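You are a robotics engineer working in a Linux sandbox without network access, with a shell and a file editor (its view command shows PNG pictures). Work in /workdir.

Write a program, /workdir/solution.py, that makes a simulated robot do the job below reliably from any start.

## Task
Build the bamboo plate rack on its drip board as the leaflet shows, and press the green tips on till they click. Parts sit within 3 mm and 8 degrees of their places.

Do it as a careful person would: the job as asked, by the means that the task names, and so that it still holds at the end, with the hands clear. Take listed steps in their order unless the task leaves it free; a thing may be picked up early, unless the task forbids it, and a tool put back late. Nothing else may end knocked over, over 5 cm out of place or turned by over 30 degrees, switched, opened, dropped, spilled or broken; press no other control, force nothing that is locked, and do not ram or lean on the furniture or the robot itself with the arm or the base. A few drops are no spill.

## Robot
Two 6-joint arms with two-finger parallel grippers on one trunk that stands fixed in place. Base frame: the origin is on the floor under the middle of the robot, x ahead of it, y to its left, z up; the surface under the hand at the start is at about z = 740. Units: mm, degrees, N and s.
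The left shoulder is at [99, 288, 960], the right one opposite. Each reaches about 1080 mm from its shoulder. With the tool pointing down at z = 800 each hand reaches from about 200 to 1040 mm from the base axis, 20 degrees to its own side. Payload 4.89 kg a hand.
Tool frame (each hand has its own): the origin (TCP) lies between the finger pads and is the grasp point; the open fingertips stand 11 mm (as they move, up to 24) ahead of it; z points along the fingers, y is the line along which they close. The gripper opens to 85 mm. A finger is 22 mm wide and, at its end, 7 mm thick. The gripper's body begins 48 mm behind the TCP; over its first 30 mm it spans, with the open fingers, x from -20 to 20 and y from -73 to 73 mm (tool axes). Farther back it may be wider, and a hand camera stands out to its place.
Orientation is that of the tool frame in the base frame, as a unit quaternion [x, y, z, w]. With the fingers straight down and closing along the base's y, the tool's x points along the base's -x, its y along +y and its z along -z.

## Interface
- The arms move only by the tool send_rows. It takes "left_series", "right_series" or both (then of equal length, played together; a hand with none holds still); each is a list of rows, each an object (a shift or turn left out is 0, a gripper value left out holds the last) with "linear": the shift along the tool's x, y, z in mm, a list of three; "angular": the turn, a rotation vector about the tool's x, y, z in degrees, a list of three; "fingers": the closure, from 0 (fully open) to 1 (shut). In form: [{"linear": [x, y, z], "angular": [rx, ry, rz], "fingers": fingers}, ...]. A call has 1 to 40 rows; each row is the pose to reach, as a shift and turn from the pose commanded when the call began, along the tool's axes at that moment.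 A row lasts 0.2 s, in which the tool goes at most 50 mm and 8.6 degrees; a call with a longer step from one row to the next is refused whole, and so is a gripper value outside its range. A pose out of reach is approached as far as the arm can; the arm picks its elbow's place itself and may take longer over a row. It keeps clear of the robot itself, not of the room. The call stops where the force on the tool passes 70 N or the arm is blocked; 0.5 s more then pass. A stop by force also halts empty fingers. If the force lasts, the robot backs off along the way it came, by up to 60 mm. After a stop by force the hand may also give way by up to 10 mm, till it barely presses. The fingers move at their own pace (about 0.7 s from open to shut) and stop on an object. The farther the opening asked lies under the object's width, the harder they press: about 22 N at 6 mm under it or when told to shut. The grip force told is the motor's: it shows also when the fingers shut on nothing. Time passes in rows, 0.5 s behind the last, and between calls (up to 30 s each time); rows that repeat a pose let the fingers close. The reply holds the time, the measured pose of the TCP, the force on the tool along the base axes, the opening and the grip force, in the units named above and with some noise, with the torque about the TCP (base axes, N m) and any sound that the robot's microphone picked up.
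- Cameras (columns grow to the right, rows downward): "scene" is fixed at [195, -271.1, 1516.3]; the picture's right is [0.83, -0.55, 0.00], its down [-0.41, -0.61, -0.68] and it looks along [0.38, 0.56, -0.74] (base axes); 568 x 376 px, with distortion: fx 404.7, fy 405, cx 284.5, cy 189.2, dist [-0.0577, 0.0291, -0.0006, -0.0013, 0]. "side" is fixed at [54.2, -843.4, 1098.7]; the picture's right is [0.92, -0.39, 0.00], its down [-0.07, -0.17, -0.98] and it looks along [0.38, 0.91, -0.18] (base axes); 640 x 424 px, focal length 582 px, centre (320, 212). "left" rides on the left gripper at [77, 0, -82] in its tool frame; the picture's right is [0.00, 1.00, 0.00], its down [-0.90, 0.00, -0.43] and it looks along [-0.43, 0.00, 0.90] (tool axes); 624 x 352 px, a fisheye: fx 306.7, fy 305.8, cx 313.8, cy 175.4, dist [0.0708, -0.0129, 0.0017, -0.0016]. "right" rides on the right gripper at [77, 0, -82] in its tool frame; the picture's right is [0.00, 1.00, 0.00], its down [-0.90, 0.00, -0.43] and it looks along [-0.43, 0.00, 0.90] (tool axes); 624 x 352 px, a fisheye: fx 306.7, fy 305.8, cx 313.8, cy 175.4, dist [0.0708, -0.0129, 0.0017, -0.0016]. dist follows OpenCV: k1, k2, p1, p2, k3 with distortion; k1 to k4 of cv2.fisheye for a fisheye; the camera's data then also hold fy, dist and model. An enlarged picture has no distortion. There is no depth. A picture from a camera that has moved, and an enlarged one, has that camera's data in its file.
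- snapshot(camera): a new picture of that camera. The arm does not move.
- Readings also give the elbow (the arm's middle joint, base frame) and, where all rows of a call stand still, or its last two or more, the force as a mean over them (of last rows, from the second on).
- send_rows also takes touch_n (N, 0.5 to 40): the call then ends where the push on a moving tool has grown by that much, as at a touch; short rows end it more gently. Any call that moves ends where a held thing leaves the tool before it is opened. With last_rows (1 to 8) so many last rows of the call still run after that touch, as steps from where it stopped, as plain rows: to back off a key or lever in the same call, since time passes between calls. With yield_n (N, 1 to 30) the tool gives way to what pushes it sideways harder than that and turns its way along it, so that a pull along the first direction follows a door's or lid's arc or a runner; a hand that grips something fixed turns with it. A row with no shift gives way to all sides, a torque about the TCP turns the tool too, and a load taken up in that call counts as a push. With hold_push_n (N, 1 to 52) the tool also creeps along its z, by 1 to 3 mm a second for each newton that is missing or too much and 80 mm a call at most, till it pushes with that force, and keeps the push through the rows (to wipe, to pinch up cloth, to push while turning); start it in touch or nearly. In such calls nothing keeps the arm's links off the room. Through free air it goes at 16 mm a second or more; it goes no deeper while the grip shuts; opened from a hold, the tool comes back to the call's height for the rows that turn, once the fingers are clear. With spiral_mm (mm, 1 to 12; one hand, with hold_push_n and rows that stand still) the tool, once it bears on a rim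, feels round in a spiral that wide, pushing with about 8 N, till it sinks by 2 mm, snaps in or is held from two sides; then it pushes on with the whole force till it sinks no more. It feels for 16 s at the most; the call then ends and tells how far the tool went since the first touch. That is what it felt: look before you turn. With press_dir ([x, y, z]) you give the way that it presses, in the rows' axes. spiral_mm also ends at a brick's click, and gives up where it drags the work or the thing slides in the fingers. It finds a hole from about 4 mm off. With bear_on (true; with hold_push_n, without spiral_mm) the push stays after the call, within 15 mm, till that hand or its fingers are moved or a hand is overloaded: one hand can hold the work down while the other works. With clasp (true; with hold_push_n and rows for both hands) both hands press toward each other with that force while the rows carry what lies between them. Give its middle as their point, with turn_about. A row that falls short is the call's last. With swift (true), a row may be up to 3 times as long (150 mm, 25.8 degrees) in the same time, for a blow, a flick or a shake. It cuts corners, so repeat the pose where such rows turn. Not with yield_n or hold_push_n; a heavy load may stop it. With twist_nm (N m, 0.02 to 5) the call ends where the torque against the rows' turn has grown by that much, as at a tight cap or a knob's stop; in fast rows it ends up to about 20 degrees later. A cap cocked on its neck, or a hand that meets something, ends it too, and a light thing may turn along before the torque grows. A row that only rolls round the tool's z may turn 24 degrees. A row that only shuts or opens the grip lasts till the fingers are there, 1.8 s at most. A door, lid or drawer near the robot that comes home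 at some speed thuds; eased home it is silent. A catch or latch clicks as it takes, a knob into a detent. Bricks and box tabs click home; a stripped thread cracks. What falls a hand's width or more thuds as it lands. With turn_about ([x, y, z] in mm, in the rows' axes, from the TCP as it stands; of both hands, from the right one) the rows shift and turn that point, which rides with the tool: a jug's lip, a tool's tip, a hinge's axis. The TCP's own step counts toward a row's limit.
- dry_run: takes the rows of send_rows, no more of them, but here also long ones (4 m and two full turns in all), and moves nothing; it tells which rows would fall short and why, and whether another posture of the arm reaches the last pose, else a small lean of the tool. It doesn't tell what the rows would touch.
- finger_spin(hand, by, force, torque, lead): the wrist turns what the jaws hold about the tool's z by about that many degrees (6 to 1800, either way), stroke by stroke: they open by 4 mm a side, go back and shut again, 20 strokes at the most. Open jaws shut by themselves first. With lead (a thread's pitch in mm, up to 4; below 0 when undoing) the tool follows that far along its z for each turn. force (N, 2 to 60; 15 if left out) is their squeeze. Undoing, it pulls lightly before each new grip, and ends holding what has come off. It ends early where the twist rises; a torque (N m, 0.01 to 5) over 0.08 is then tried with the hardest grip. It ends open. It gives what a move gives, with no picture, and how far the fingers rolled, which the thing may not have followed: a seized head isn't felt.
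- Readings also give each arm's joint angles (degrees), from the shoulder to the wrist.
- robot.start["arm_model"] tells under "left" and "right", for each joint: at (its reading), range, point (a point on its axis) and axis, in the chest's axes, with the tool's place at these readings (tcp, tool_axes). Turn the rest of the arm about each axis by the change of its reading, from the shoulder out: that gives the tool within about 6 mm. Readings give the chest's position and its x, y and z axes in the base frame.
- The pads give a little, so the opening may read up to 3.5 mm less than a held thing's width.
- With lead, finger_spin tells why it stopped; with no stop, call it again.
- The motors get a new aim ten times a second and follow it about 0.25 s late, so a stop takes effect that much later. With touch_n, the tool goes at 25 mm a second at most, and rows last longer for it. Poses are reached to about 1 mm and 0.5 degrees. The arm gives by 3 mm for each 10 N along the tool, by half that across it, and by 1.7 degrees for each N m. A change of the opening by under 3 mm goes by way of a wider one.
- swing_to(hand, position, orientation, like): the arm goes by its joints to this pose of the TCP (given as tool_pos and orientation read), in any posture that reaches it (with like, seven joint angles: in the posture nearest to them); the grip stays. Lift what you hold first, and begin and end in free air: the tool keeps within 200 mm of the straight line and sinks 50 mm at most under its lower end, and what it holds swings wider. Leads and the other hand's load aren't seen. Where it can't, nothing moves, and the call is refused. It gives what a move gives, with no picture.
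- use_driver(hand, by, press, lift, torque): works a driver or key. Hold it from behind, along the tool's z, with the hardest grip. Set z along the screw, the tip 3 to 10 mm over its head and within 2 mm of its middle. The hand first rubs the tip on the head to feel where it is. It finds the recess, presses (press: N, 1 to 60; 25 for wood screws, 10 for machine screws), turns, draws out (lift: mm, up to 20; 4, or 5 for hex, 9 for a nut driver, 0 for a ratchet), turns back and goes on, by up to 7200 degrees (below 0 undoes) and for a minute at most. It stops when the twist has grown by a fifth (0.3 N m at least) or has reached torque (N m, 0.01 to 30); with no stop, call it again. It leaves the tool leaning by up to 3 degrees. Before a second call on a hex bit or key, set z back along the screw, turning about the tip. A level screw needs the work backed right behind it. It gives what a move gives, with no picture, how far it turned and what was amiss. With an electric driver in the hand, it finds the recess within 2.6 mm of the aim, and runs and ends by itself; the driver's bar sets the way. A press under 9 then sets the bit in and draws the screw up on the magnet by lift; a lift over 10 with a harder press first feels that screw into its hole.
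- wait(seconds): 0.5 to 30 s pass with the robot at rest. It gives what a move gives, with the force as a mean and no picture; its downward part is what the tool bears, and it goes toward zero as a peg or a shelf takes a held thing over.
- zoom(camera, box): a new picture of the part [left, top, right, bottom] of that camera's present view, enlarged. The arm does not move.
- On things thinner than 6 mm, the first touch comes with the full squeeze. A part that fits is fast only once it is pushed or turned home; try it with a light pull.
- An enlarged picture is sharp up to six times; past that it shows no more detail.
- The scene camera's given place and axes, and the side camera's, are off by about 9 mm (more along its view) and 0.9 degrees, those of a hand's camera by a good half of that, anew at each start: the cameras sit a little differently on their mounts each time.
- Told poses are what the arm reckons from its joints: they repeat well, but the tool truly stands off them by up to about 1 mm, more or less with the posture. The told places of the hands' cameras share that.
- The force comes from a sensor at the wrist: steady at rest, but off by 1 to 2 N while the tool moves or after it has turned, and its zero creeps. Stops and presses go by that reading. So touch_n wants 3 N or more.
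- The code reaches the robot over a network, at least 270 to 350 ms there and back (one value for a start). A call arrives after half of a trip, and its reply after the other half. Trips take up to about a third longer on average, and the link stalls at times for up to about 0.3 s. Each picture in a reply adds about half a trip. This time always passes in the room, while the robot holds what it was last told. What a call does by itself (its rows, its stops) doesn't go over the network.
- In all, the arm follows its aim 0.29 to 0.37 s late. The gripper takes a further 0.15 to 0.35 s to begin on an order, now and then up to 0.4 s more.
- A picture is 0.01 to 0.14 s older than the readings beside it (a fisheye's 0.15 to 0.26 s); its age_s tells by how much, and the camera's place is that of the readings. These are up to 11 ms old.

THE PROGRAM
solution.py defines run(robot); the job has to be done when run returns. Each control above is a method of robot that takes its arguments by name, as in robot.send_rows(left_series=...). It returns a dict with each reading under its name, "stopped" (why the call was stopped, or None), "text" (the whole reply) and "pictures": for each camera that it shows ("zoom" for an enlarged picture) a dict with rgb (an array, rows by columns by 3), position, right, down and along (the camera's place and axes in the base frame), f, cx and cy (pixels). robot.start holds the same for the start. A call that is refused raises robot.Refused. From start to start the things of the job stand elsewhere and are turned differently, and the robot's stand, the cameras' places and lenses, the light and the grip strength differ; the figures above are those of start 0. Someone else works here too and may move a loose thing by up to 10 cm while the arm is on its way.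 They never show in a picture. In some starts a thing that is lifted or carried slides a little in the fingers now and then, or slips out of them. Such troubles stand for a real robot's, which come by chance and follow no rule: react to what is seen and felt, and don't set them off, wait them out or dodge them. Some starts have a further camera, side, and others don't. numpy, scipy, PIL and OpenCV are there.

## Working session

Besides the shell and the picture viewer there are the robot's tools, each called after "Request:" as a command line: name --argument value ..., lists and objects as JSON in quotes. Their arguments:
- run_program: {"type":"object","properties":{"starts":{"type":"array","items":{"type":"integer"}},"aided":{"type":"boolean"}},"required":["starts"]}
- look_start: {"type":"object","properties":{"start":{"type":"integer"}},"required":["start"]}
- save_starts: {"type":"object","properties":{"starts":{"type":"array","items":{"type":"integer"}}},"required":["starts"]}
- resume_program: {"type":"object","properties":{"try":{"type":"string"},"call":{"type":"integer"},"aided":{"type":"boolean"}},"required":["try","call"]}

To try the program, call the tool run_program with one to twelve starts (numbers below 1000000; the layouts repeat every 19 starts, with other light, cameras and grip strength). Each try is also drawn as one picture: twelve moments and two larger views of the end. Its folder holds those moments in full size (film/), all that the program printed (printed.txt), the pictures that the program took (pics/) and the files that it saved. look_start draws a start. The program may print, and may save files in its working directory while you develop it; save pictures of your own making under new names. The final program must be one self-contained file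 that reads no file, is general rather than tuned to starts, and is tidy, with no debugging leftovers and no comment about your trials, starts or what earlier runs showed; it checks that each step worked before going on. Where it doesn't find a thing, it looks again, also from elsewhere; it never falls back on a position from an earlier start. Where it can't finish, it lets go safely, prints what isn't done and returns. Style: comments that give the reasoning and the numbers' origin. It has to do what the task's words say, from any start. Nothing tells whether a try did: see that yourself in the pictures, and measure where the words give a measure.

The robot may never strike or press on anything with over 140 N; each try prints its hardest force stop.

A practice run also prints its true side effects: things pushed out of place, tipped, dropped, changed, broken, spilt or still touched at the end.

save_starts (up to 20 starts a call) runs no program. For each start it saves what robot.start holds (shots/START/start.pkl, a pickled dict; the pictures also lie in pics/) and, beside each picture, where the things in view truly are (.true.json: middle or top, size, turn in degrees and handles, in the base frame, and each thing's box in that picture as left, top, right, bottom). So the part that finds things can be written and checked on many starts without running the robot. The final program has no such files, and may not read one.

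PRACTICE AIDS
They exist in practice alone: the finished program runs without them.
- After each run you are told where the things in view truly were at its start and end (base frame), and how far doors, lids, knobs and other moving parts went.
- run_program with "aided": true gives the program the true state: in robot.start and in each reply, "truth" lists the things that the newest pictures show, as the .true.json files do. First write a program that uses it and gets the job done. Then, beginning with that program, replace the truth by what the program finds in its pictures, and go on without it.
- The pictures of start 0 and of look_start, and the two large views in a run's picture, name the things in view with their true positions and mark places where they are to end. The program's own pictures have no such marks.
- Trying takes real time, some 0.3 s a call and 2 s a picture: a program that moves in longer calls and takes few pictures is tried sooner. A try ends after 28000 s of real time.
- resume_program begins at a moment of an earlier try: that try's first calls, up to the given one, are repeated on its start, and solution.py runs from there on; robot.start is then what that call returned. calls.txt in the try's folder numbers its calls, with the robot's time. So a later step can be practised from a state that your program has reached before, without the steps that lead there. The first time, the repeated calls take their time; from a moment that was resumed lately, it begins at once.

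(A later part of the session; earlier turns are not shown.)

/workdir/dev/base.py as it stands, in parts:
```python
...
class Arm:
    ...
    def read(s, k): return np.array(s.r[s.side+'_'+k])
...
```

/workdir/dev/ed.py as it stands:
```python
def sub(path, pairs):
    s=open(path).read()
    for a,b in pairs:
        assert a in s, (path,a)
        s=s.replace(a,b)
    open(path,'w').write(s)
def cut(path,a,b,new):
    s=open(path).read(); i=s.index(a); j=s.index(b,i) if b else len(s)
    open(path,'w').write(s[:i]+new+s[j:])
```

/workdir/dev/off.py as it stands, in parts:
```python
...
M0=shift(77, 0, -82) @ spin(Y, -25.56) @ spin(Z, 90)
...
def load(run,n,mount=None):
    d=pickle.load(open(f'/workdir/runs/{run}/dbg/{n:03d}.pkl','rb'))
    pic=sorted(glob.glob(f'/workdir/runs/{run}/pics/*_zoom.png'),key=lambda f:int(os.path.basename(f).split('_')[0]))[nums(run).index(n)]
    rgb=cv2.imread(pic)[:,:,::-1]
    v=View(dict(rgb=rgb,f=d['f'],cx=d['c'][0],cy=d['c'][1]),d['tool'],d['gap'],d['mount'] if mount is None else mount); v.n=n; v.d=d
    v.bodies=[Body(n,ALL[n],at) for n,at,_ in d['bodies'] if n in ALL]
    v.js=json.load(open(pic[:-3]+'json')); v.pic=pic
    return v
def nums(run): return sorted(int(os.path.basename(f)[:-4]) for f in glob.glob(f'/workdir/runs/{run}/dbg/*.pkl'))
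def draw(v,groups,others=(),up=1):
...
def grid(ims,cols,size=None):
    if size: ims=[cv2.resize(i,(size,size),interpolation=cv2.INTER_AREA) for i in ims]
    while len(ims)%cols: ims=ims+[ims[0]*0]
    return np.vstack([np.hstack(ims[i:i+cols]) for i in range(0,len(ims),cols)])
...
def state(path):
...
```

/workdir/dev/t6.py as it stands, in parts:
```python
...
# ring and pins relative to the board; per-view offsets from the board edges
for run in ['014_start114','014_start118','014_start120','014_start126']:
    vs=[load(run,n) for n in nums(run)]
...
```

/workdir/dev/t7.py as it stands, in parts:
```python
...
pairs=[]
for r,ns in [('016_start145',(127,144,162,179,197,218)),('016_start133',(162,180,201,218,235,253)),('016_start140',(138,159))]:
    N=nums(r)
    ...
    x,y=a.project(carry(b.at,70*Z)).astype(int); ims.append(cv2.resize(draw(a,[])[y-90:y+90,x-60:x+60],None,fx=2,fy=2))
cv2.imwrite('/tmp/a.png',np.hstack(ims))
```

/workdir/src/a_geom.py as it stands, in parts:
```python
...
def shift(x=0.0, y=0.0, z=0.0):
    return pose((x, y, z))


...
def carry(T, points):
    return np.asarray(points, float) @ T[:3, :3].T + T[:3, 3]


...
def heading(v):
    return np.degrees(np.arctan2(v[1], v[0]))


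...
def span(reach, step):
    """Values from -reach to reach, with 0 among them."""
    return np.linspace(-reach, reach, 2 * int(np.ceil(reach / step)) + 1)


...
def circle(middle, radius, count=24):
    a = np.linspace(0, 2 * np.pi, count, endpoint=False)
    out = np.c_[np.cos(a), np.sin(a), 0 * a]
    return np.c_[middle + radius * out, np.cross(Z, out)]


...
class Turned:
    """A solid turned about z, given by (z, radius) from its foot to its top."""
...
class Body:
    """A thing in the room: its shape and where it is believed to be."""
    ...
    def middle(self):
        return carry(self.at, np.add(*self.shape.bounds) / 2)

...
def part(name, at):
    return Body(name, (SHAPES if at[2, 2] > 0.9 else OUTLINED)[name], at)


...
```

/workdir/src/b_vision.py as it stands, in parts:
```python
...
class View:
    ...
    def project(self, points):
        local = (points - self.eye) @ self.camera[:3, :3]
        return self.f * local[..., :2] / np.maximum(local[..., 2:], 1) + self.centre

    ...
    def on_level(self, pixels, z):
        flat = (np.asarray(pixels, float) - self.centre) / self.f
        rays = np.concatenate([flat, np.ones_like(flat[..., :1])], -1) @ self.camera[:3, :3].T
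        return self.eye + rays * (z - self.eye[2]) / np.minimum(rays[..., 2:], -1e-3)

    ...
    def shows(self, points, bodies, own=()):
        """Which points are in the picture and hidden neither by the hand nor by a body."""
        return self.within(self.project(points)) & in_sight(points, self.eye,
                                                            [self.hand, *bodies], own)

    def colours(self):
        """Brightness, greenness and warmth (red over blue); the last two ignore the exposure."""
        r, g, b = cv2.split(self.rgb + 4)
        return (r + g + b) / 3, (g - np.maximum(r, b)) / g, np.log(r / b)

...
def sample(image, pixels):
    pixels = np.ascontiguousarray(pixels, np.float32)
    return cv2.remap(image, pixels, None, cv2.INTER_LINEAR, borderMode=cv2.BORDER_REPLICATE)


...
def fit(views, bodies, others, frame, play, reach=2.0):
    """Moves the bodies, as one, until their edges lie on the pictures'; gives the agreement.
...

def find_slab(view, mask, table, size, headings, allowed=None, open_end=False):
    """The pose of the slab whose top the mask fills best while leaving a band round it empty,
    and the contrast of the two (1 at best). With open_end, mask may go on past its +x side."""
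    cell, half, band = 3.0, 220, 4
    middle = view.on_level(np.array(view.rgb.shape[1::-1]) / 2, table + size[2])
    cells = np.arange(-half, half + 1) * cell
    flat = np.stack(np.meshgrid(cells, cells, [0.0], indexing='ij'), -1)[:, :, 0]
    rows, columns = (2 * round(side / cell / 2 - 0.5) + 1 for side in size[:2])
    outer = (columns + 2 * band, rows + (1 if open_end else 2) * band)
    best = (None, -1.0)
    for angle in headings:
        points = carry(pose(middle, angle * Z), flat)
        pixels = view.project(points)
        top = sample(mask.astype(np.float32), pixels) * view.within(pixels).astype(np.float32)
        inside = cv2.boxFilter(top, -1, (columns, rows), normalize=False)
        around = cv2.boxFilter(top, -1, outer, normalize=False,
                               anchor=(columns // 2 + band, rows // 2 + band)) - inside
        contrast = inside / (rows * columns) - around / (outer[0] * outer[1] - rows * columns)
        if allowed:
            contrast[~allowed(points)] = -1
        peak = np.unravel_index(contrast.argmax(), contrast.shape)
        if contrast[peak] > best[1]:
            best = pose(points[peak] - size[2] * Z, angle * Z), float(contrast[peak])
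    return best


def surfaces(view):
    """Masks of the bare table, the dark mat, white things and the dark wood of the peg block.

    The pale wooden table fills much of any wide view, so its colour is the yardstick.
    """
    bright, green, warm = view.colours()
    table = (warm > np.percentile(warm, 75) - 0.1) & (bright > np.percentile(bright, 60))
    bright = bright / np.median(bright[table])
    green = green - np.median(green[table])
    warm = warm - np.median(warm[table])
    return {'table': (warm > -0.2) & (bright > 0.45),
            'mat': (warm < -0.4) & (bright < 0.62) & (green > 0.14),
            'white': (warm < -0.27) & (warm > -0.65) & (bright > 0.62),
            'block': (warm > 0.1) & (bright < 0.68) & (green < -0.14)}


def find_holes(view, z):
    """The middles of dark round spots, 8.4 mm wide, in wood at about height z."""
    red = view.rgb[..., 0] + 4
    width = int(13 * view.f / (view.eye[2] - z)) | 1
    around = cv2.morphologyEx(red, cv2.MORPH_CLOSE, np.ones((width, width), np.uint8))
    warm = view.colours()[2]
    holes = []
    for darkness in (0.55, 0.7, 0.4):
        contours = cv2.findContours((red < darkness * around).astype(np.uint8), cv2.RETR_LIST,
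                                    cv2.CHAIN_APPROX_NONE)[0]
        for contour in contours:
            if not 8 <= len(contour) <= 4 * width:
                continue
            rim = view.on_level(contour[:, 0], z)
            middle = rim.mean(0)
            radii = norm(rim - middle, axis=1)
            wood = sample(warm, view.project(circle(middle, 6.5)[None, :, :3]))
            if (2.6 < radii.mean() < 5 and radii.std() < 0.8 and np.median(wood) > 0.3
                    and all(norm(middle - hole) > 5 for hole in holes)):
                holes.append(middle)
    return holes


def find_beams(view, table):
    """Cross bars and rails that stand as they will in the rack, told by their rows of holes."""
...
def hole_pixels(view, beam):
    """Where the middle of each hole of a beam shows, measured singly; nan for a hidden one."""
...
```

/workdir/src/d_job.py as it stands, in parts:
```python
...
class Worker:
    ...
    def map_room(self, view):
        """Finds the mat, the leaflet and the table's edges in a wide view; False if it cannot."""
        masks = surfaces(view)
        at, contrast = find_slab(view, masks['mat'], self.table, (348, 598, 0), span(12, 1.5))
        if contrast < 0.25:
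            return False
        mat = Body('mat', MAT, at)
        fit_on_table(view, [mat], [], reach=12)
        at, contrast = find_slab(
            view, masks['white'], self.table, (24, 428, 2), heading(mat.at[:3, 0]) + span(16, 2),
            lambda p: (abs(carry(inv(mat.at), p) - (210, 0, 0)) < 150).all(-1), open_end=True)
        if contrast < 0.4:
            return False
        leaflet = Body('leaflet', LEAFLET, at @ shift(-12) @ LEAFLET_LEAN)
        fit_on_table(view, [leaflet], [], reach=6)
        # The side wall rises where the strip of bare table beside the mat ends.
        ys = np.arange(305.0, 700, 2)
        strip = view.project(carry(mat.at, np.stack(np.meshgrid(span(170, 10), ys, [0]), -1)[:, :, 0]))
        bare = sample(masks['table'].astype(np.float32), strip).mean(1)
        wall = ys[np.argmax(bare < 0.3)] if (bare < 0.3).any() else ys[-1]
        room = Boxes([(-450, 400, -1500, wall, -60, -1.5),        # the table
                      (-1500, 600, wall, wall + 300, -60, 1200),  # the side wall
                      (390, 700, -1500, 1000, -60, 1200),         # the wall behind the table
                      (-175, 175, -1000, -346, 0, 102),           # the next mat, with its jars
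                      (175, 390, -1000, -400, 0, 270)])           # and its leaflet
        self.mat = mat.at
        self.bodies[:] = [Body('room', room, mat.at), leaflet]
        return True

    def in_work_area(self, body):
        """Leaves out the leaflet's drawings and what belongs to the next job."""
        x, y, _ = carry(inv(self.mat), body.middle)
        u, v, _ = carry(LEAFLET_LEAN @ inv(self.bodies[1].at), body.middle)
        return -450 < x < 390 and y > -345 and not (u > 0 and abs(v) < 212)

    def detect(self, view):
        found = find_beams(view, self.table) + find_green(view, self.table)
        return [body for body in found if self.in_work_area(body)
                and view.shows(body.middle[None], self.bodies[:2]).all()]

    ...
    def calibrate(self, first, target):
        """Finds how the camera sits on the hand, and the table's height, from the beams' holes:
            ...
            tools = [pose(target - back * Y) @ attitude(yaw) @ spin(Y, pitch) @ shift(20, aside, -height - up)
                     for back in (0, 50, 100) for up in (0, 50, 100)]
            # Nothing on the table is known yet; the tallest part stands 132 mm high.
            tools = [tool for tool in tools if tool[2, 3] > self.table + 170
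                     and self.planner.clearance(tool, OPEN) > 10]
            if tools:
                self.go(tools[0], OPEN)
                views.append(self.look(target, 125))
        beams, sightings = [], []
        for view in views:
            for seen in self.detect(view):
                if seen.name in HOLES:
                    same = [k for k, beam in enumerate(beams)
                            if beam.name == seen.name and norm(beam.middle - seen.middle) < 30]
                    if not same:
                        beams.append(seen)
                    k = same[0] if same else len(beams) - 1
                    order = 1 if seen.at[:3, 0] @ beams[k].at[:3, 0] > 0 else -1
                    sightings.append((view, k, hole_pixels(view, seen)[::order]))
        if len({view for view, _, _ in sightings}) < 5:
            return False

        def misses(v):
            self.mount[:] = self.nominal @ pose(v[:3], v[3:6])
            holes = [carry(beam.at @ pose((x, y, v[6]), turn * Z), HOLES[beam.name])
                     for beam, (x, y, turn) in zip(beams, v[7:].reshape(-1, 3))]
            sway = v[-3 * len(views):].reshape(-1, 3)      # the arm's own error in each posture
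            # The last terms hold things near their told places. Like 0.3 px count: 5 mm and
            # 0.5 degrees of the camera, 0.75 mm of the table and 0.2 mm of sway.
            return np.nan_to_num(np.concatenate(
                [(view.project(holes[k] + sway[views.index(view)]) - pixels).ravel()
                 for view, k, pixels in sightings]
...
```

```bash
cd /workdir && python3 - <<'EOF'
import sys; sys.path.insert(0,'dev')
from ed import *
cut('src/b_vision.py','def surfaces','def find_holes','''def surfaces(view):
    """Masks of the bare table, the dark mat, white things and the dark wood of the peg block.

    The pale wooden table fills much of any wide view, so it is the yardstick. In any light, the
    mat is 0.55 times as bright and 0.42 less warm; the board 1.15 and -0.37; the block 0.45 and 0.29.
    """
    bright, _, warm = view.colours()
    table = (warm > np.percentile(warm, 85) - 0.1) & (bright > np.percentile(bright, 50))
    bright, warm = bright / np.median(bright[table]), warm - np.median(warm[table])
    return {'table': (warm > -0.19) & (bright > 0.3),
            'mat': (abs(warm + 0.42) < 0.16) & (bright > 0.3) & (bright < 0.78),
            'white': (abs(warm + 0.37) < 0.16) & (bright > 0.72),
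            'block': (warm > 0.15) & (bright < 0.65)}


''')
cut('src/d_job.py','''        beams, sightings = [], []''','''        if len({view for''','''        beams, sightings = [], []
        for view in views:
            # As yet the camera may be 2 cm off along its view, which makes the beams seem higher.
            for seen in max((find_beams(view, self.table + up) for up in span(18, 6)), key=len):
                seen_at = seen.at
                pixels = hole_pixels(view, seen)
                seen.at[:3, 3] = view.on_level(view.project(seen.at[:3, 3]), self.table)
                if self.in_work_area(seen) and view.shows(seen.middle[None], self.bodies[:2]).all():
                    same = [k for k, beam in enumerate(beams)
                            if beam.name == seen.name and norm(beam.middle - seen.middle) < 40]
                    if not same:
                        beams.append(seen)
                    k = same[0] if same else len(beams) - 1
                    order = 1 if seen.at[:3, 0] @ beams[k].at[:3, 0] > 0 else -1
                    sightings.append((view, k, pixels[::order]))
''')
sub('src/d_job.py',[("                seen_at = seen.at\n","")])
EOF
cat > dev/t12.py <<'EOF'
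exec(open('dev/off.py').read())
seen=set()
for run in sorted((os.path.basename(p) for p in glob.glob('runs/0[1-9][0-9]_*')),reverse=True):
    s=run.split('start')[1]
    if s in seen or not nums(run) or nums(run)[0]!=4: continue
    seen.add(s); B=state('runs/016_start134/dbg/state_00_40.st'); B.mount[:]=M0; B.table=740.
    v=load(run,4,B.mount); out=[]
    f0=find_slab
    def find_slab(*a,**k):
        r=f0(*a,**k); out.append(round(r[1],2)); return r
    ok=B.map_room(v); M=surfaces(v)
    find_slab(v,M['white'],740,(276,150,10),range(0,180,3),lambda p:(abs(carry(inv(B.mat),p))<(200,300,50)).all(-1))
    find_slab(v,M['block'],740,(206,72,24),range(0,180,3),lambda p:(abs(carry(inv(B.mat),p))<(400,330,50)).all(-1))
    find_slab=f0; c=''
    if len(nums(run))>8 and len(sys.argv)>1:
        it=iter(nums(run)[1:8]); B.go=lambda *a:None; B.look=lambda *a:load(run,next(it),B.mount)
        beams=[b for b in B.detect(v) if b.name=='long rail']; t=time.time()
        if beams: c=(B.calibrate(v,min(beams,key=lambda b:norm(b.middle-carry(B.mat,(-120,-50,0)))).middle),(inv(M0)@B.mount)[:3,3],(inv(M0)@load(run,nums(run)[9]).mount)[:3,3],round(B.table,1),round(time.time()-t))
    print(s,ok,out,B.bodies[0].shape.low[1,1],*c)
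EOF
python3 dev/t12.py 1
```

```text
143 True [0.57, 0.74, 0.86, 0.78] 333.0
141 True [0.56, 0.65, 0.88, 0.81] 327.0
140 True [0.58, 0.71, 0.86, 0.8] 329.0 True [-3.11  2.34  1.69] [-2.99  2.37  1.73] 739.9 5
139 True [0.59, 0.7, 0.86, 0.79] 327.0 True [1.26 0.02 5.29] [1.36 0.03 5.3 ] 740.2 5
137 True [0.57, 0.59, 0.88, 0.82] 331.0 True [-5.29 -0.58  1.95] [-5.25 -0.6   1.99] 739.5 4
136 True [0.58, 0.68, 0.92, 0.81] 327.0 True [ 0.59 -1.68 -2.07] [ 0.57 -1.48 -2.28] 739.8 6
135 False [0.44, 0.25, 0.82, 0.77] 325.0 True [-2.62 -5.33  7.62] [ 0. -0.  0.] 740.1 4
134 True [0.6, 0.72, 0.89, 0.8] 327.0 True [ 0.2  -1.14 -2.89] [ 0.26 -1.16 -2.88] 739.8 4
145 True [0.58, 0.65, 0.89, 0.83] 327.0 True [0.6  0.   3.43] [0.61 0.03 3.48] 739.6 4
133 True [0.58, 0.72, 0.92, 0.81] 323.0 True [-3.45 -2.91 -5.25] [-3.71 -2.86 -5.17] 739.9 4
9 True [0.61, 0.73, 0.91, 0.78] 325.0 True [ 2.89 -3.78 -4.49] [ 2.88 -3.77 -4.42] 739.4 4
126 True [0.57, 0.7, 0.93, 0.82] 319.0 True [-0.63  2.02 -5.21] [-0.19  1.98 -4.9 ] 739.6 3
120 True [0.62, 0.71, 0.91, 0.82] 327.0 True [ 0.35 -3.29 -1.33] [ 0.36 -3.29 -1.29] 740.3 4
118 True [0.58, 0.65, 0.9, 0.81] 319.0 True [-2.95 -5.5  -9.97] [-2.82 -5.43 -9.89] 739.6 3
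115 True [0.6, 0.73, 0.91, 0.79] 327.0 True [ 1.43  5.43 -1.4 ] [ 1.3   5.43 -1.22] 740.0 3
114 True [0.53, 0.68, 0.88, 0.83] 335.0 True [4.15 2.55 6.81] [4.15 2.54 6.82] 740.4 3
28 True [0.6, 0.76, 0.91, 0.79] 323.0 True [ 4.46  2.14 -3.94] [ 4.58  2.17 -3.82] 739.9 3
16 True [0.6, 0.71, 0.88, 0.8] 327.0 True [ 3.47 -2.   -2.46] [ 3.36 -2.   -2.42] 740.3 3
47 True [0.59, 0.69, 0.88, 0.79] 331.0 True [ 0.51 -3.51  1.39] [ 0.8  -3.78  1.67] 739.6 3
```

```bash
cd /workdir && cat > dev/t10.py <<'EOF'
exec(open('dev/off.py').read())
for run in ['017_start135','017_start137','017_start143','014_start118','016_start145','014_start9']:
    v=load(run,4); v2=load(run,nums(run)[1]); L=[b for b in v2.bodies if b.name=='leaflet'][0]
    bright,_,warm=v.colours(); table=(warm>np.percentile(warm,85)-.1)&(bright>np.percentile(bright,50))
    px=v.project(carry(L.at,np.stack(np.meshgrid(np.arange(3,30,3),span(200,5),[0]),-1)[:,:,0]))
    print(run,np.percentile(sample(bright,px),[20,50,80])/np.median(bright[table]),np.percentile(sample(warm,px),[20,50,80])-np.median(warm[table]))
EOF
python3 dev/t10.py
```

```text
017_start135 [0.67 0.93 1.01] [-0.36 -0.34 -0.27]
017_start137 [0.6  0.83 0.93] [-0.35 -0.34 -0.22]
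017_start143 [0.71 0.9  0.99] [-0.35 -0.34 -0.3 ]
014_start118 [0.59 0.86 0.96] [-0.35 -0.34 -0.23]
016_start145 [0.65 0.89 0.98] [-0.33 -0.31 -0.25]
014_start9 [0.68 0.94 1.02] [-0.35 -0.34 -0.28]
```

```bash
cd /workdir && cat > dev/t10.py <<'EOF'
exec(open('dev/off.py').read())
v=load('017_start135',4); M=surfaces(v)
im=np.zeros((624,624,3),np.uint8)
for k,c in (('table',(0,150,200)),('mat',(0,160,0)),('white',(255,255,255)),('block',(0,0,255))): im[M[k]]=c
at,c=find_slab(v,M['mat'],740,(348,598,0),span(12,1.5)); print(at[:3,3],heading(at[:3,0]),c)
bright,_,warm=v.colours(); table=(warm>np.percentile(warm,85)-.1)&(bright>np.percentile(bright,50)); print(np.median(warm[table]),np.median(bright[table]))
for p in [(300,180),(350,150),(420,330),(160,170),(300,60),(300,353),(300,365),(560,300)]: print(p,warm[p[1],p[0]].round(2),bright[p[1],p[0]].round())
cv2.imwrite('/tmp/a.png',cv2.resize(im,(450,450)))
EOF
python3 dev/t10.py
```

```text
[1274.16 -421.21  740.  ] 1.5000000000000002 0.4448932409286499
0.53830934 149.44292
(300, 180) 0.04 75.0
(350, 150) 0.09 79.0
(420, 330) 0.04 60.0
(160, 170) 0.03 90.0
(300, 60) 0.56 146.0
(300, 353) 0.66 107.0
(300, 365) 0.19 158.0
(560, 300) 0.22 89.0
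```

View /tmp/a.png

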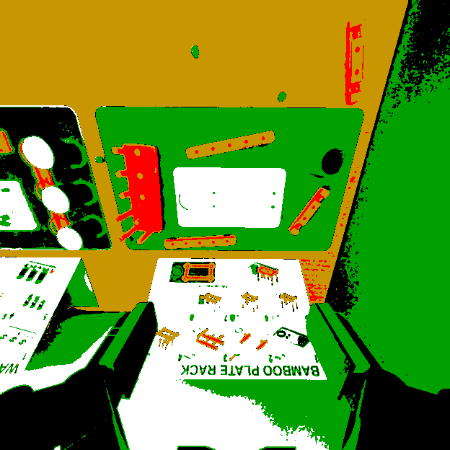

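```bash
cd /workdir && python3 - <<'EOF'
import sys; sys.path.insert(0,'dev')
from ed import *
sub('src/d_job.py',[("""at, contrast = find_slab(view, masks['mat'], self.table, (348, 598, 0), span(12, 1.5))""",
"""at, contrast = find_slab(view, masks['mat'] | masks['white'], self.table, (348, 598, 0),
                                 span(12, 1.5), lambda p: norm((p - view.eye)[..., :2], axis=-1) < 330)""")])
sub('src/b_vision.py',[("headings, allowed=None, open_end","headings, allowed, open_end"),("        if allowed:\n            contrast[~allowed(points)] = -1","        contrast[~allowed(points)] = -1")])
EOF
python3 dev/t12.py | tr '\n' ';'; echo; awk '/^== spoon/{c++} c==1' runs/017_start140/log.txt | cut -c1-190 | head -32; ls runs/017_start140/dbg/*.jpg | tail -6 | xargs -n1 basename | tr '\n' ' '
```

```text
143 True [0.62, 0.73, 0.86, 0.78] 329.0;141 True [0.76, 0.65, 0.88, 0.81] 327.0;140 True [0.79, 0.71, 0.86, 0.8] 329.0;139 True [0.8, 0.7, 0.86, 0.79] 327.0;137 True [0.71, 0.59, 0.88, 0.82] 331.0;136 True [0.78, 0.68, 0.92, 0.81] 327.0;135 True [0.62, 0.69, 0.82, 0.77] 327.0;134 True [0.76, 0.72, 0.89, 0.8] 327.0;145 True [0.78, 0.65, 0.89, 0.83] 327.0;133 True [0.78, 0.72, 0.92, 0.81] 323.0;9 True [0.81, 0.73, 0.91, 0.78] 325.0;126 True [0.77, 0.7, 0.93, 0.82] 319.0;120 True [0.82, 0.71, 0.91, 0.82] 327.0;118 True [0.7, 0.65, 0.9, 0.81] 319.0;115 True [0.75, 0.73, 0.91, 0.79] 327.0;114 True [0.74, 0.68, 0.88, 0.83] 335.0;28 True [0.8, 0.76, 0.91, 0.79] 323.0;16 True [0.8, 0.71, 0.88, 0.8] 327.0;47 True [0.79, 0.69, 0.88, 0.79] 331.0;
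== spoon pot call 383 t=822.3
  . plan spoon pot(762.0,576.4,739.9|0.0 t0.0) w56 cost 14 yaw -90 lean [45.  0.] at [ 0.  -5.6 71.6] to seat
  . fit v386 spoon pot(761.5,577.1,739.9|0.0 t0.0) x1 agree 0.78 moved [ 0.26 -0.01  0.  ] [0.   0.   0.01]
  . c388 t837.2 n9 {'touch_n': 5} p [760.9, 571.1, 810.7] y-89.74 F [0.1, -0.3, 0.0] gap 73.9 
  . c389 t839.7 n1  p [760.9, 571.1, 810.7] y-89.82 F [0.1, 0.0, 0.2] gap 55.7 
  . fit v393 spoon pot(784.6,126.1,779.7|-1.5 t0.3) x1 agree 0.78 moved [-0.43  0.03  0.27] [ 0.01 -0.05  0.01]
  . fit v393 spoon pot(784.5,123.8,779.8|-1.5 t1.9) x1 agree 0.75 moved [ 0.28  0.02 -0.09] [0.01 0.37 0.01]
  . fit v393 spoon pot(784.8,138.0,779.9|-1.5 t8.7) x1 agree 0.79 moved [ 0.08 -0.08 -0.08] [-0.02  0.4  -0.01]
  . fit v393 spoon pot(784.7,130.2,779.4|-1.5 t2.9) x1 agree 0.88 moved [-0.02  0.02 -0.05] [ 0.   -0.13  0.  ]
  . fit v393 spoon pot(784.6,126.1,779.6|-1.5 t0.3) x1 agree 0.79 moved [ 0.56  0.03 -0.68] [ 0.01 -1.1   0.01]
  . fit v393 spoon pot(784.8,133.8,779.3|-1.5 t5.5) x1 agree 0.85 moved [ 0.25 -0.04 -0.41] [-0.01  0.45 -0.01]
  . fit v393 spoon pot(784.9,141.7,780.7|-1.5 t11.4) x1 agree 0.73 moved [-0.09 -0.12  0.16] [-0.02 -0.   -0.01]
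  . fit v393 spoon pot(784.4,120.6,779.6|-1.5 t4.1) x1 agree 0.83 moved [ 0.41 -0.01 -0.38] [0.   0.29 0.  ]
  . fit v393 spoon pot(785.0,145.0,781.5|-1.5 t13.8) x1 agree 0.74 moved [-0.37 -0.1   0.47] [-0.03  0.29 -0.02]
  . in hand moved [-0.02  0.02  0.95] [0.   3.03 0.  ] foot [2.28 0.01 3.32]
  . fit v393 board(748.1,278.5,739.9|-91.1 t0.0) x10 agree 0.72 moved [-0.04  0.31  0.  ] [0.   0.   0.32]
  . home [745.99 171.38 822.66] yaw -91.11 seat spoon pot(746.1,177.5,750.7|-91.1 t0.0)
  . c400 t869.5 n11 {'touch_n': 7} p [746.0, 171.5, 829.6] y-90.95 F [-0.3, 0.5, 0.6] gap 55.7 stopped in row 7 (left hand): TOUCH
  . c405 t878.9 n11 {'touch_n': 7} p [746.4, 171.5, 829.9] y-91.04 F [-0.2, -0.1, 0.8] gap 55.7 stopped in row 7 (left hand): TOUCH
  . c412 t892.3 n11 {'touch_n': 7} p [745.8, 171.0, 830.1] y-91.13 F [-0.2, 0.8, 0.8] gap 55.7 stopped in row 6 (left hand): TOUCH
  . c419 t905.8 n11 {'touch_n': 7} p [745.6, 172.0, 829.6] y-91.04 F [-0.8, -0.3, 0.7] gap 55.7 stopped in row 7 (left hand): TOUCH
  . c424 t915.2 n11 {'touch_n': 7} p [746.8, 171.8, 829.9] y-90.87 F [-0.8, 0.3, 0.8] gap 55.7 stopped in row 7 (left hand): TOUCH
  . c428 t922.6 n11 {'touch_n': 7} p [745.0, 171.5, 829.9] y-91.04 F [-0.4, 0.4, 1.0] gap 55.7 stopped in row 6 (left hand): TOUCH
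  . c431 t927.9 n11 {'touch_n': 7} p [745.9, 170.0, 830.1] y-91.30 F [-0.2, 0.2, 1.1] gap 55.7 stopped in row 6 (left hand): TOUCH
  . c438 t941.5 n11 {'touch_n': 7} p [746.5, 173.8, 828.2] y-90.95 F [-0.3, 0.7, 0.8] gap 55.7 stopped in row 8 (left hand): TOUCH
Trying again: the spoon pot did not go home
  . fit v444 spoon pot(784.2,123.9,780.1|-1.5 t0.2) x1 agree 0.89 moved [-0.29  0.03 -0.23] [0.01 0.03 0.01]
  . fit v444 spoon pot(784.0,118.2,780.7|-1.5 t4.3) x1 agree 0.77 moved [ 0.15 -0.01 -0.11] [ 0.   -0.07  0.01]
  . fit v444 spoon pot(784.1,121.9,780.3|-1.5 t1.6) x1 agree 0.85 moved [ 0.5   0.02 -0.53] [ 0.01 -0.48  0.01]
  . fit v444 spoon pot(784.2,126.0,779.9|-1.5 t1.5) x1 agree 0.90 moved [-0.15 -0.03  0.13] [-0.01  0.49 -0.  ]
  . fit v444 spoon pot(784.3,130.0,780.0|-1.5 t4.6) x1 agree 0.80 moved [ 0.43 -0.1  -0.41] [-0.02  0.37 -0.01]
  . fit v444 spoon pot(784.3,132.6,780.4|-1.5 t6.4) x1 agree 0.80 moved [-0.05 -0.11 -0.29] [-0.03  0.15 -0.02]
383.jpg 386.jpg 393.jpg 444.jpg 491.jpg 539.jpg 
```

```bash
cd /workdir && cat > dev/t10.py <<'EOF'
exec(open('dev/off.py').read())
ims=[]
for run,n in (('017_start140',393),('016_start145',393)):
    v=load(run,n); b=part(v.d['held'],v.tool@v.d['in_hand']); print(fit([v],[b],v.bodies,v.tool@shift(z=12),(0.7,0.3,1,0.3,0.5,0.3),1.2)); ims.append(draw(v,[[b]],v.bodies))
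cv2.imwrite('/tmp/a.png',grid(ims,2))
EOF
python3 dev/t10.py
```

```text
0.775
0.7058823529411765
```

View /tmp/a.png

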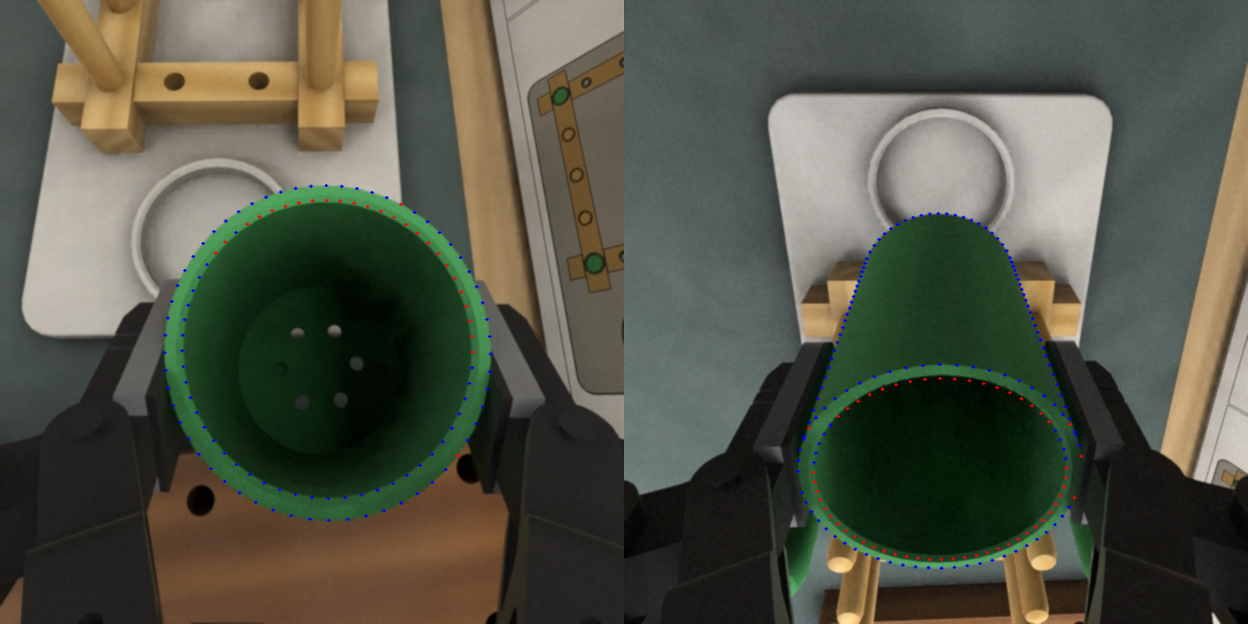

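```bash
cd /workdir && cat > dev/t10.py <<'EOF'
exec(open('dev/off.py').read())
def held(name):
    V=[]
    for run in sorted(os.path.basename(p) for p in glob.glob('runs/01[67]_*')):
        for n in nums(run)[30:]:
            if pickle.load(open(f'runs/{run}/dbg/{n:03d}.pkl','rb'))['held']==name and (run,n) not in (('017_start140',444),('017_start140',491)): V.append(load(run,n))
    return V
def test(V,SH,label):
    out=[]
    for v in V:
        at=v.tool@v.d['in_hand']; b=Body('x',SH,at); m=fit([v],[b],v.bodies,v.tool@shift(z=12),(0.7,0.3,1,0.3,0.5,0.3),1.2); out.append([m,*(v.tool[:3,:3].T@(b.at-at)[:3,3])[::2]])
    print(label,np.mean(out,0),np.min(out,0)[0].round(2))
V=held('spoon pot')
for ri in (25,25.3,25.5,25.7):
  for ro in (27.85,28): test(V,Turned([(0,ro),(85,ro)],[circle(85*Z,ri,60)]),(ri,ro))
V=held('tip')
for p in ([(0,8.5),(13,8.5),(16.5,7)],[(0,8.5),(13,8.5),(17,7)],[(0,8.5),(14,8.5),(17,7)],[(0,8.5),(13,8.5),(16.5,6.9),(18,.5)],[(0,8.5),(12,8.5),(16.8,7)],[(0,8.5),(14,8.5),(17,6.8)]): test(V,Turned(p),p)
EOF
python3 dev/t10.py; grep -B7 -A8 "no clear way" runs/017_start143/log.txt | grep -v "fit v.*tall peg.*t[1-9]" | cut -c1-170 | head -40;  awk '/^== tip/{c++} c>=1' runs/017_start136/log.txt | grep "plan\|==" | cut -c1-150 | head -10
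```

```text
(25, 27.85) [ 0.68 -0.02 -0.2 ] 0.48
(25, 28) [ 0.74 -0.35  0.12] 0.65
(25.3, 27.85) [ 0.65 -0.1  -0.15] 0.46
(25.3, 28) [ 0.66 -0.34  0.12] 0.47
(25.5, 27.85) [ 0.69 -0.01 -0.3 ] 0.47
(25.5, 28) [ 0.66 -0.34  0.11] 0.47
(25.7, 27.85) [ 0.91  0.07 -0.33] 0.84
(25.7, 28) [ 0.78 -0.29  0.01] 0.67
[(0, 8.5), (13, 8.5), (16.5, 7)] [ 0.89 -0.19 -0.29] 0.64
[(0, 8.5), (13, 8.5), (17, 7)] [ 0.85 -0.18  0.08] 0.62
[(0, 8.5), (14, 8.5), (17, 7)] [ 0.84 -0.14  0.13] 0.63
[(0, 8.5), (13, 8.5), (16.5, 6.9), (18, 0.5)] [ 0.88 -0.1  -0.48] 0.6
[(0, 8.5), (12, 8.5), (16.8, 7)] [ 0.84 -0.31  0.07] 0.62
[(0, 8.5), (14, 8.5), (17, 6.8)] [ 0.72 -0.35  0.07] 0.6
  . fit v263 board(753.2,208.1,739.5|-89.7 t0.0) x10 agree 0.69 moved [0.09 0.27 0.  ] [ 0.    0.   -0.02]
  . fit v263 tall peg(794.9,168.5,752.3|-89.6 t0.1) x1 agree 0.79 moved [-0.1  -0.15 -0.  ] [0.02 0.17 0.  ]
== tall peg call 263 t=552.5
  . plan tall peg(840.4,-17.4,743.5|-11.1 t0.0) w12 cost 3 yaw 79 lean [-10.   2.] at [ -0.    2.2 116.5] to seat
  . fit v266 tall peg(840.7,-17.6,743.5|-11.1 t0.0) x1 agree 0.93 moved [-0.4  -0.24  0.  ] [ 0.  0. -0.]
  . c268 t565.0 n10 {'touch_n': 5} p [840.9, -15.7, 859.7] y78.76 F [-0.4, 0.1, 0.0] gap 23.6 
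  . c269 t566.7 n1  p [840.9, -15.6, 859.7] y78.76 F [-0.1, 0.2, 0.0] gap 12.0 
Trying again: there is no clear way for the hand
Trying again: there is no clear way for the hand
Trying again: there is no clear way for the hand
== tip call 305 t=620.1
  . plan NONE tip(622.0,455.2,740.0|0.0 t0.0)
  . plan tip(471.3,71.9,740.0|-0.0 t0.0) w17 cost 0 yaw -15 lean [ 0. -0.] at [-0.   0.  26.4] to seat
== tip call 322 t=659.5
  . plan NONE tip(622.0,455.2,740.0|0.0 t0.0)
  . plan tip(414.2,311.4,740.0|-0.0 t0.0) w17 cost 0 yaw -15 lean [ 0. -0.] at [-0.   0.  26.4] to seat
== tip call 341 t=696.6
  . plan NONE tip(622.0,455.2,740.0|0.0 t0.0)
  . plan tip(803.2,-52.4,740.0|0.0 t0.0) w17 cost 3 yaw 30 lean [-5.  9.] at [ 3.1  1.8 28. ] to seat
  . plan tip(458.0,223.6,740.0|0.0 t0.0) w17 cost 3 yaw 30 lean [-5.  9.] at [ 3.1  1.8 28. ] to seat
```

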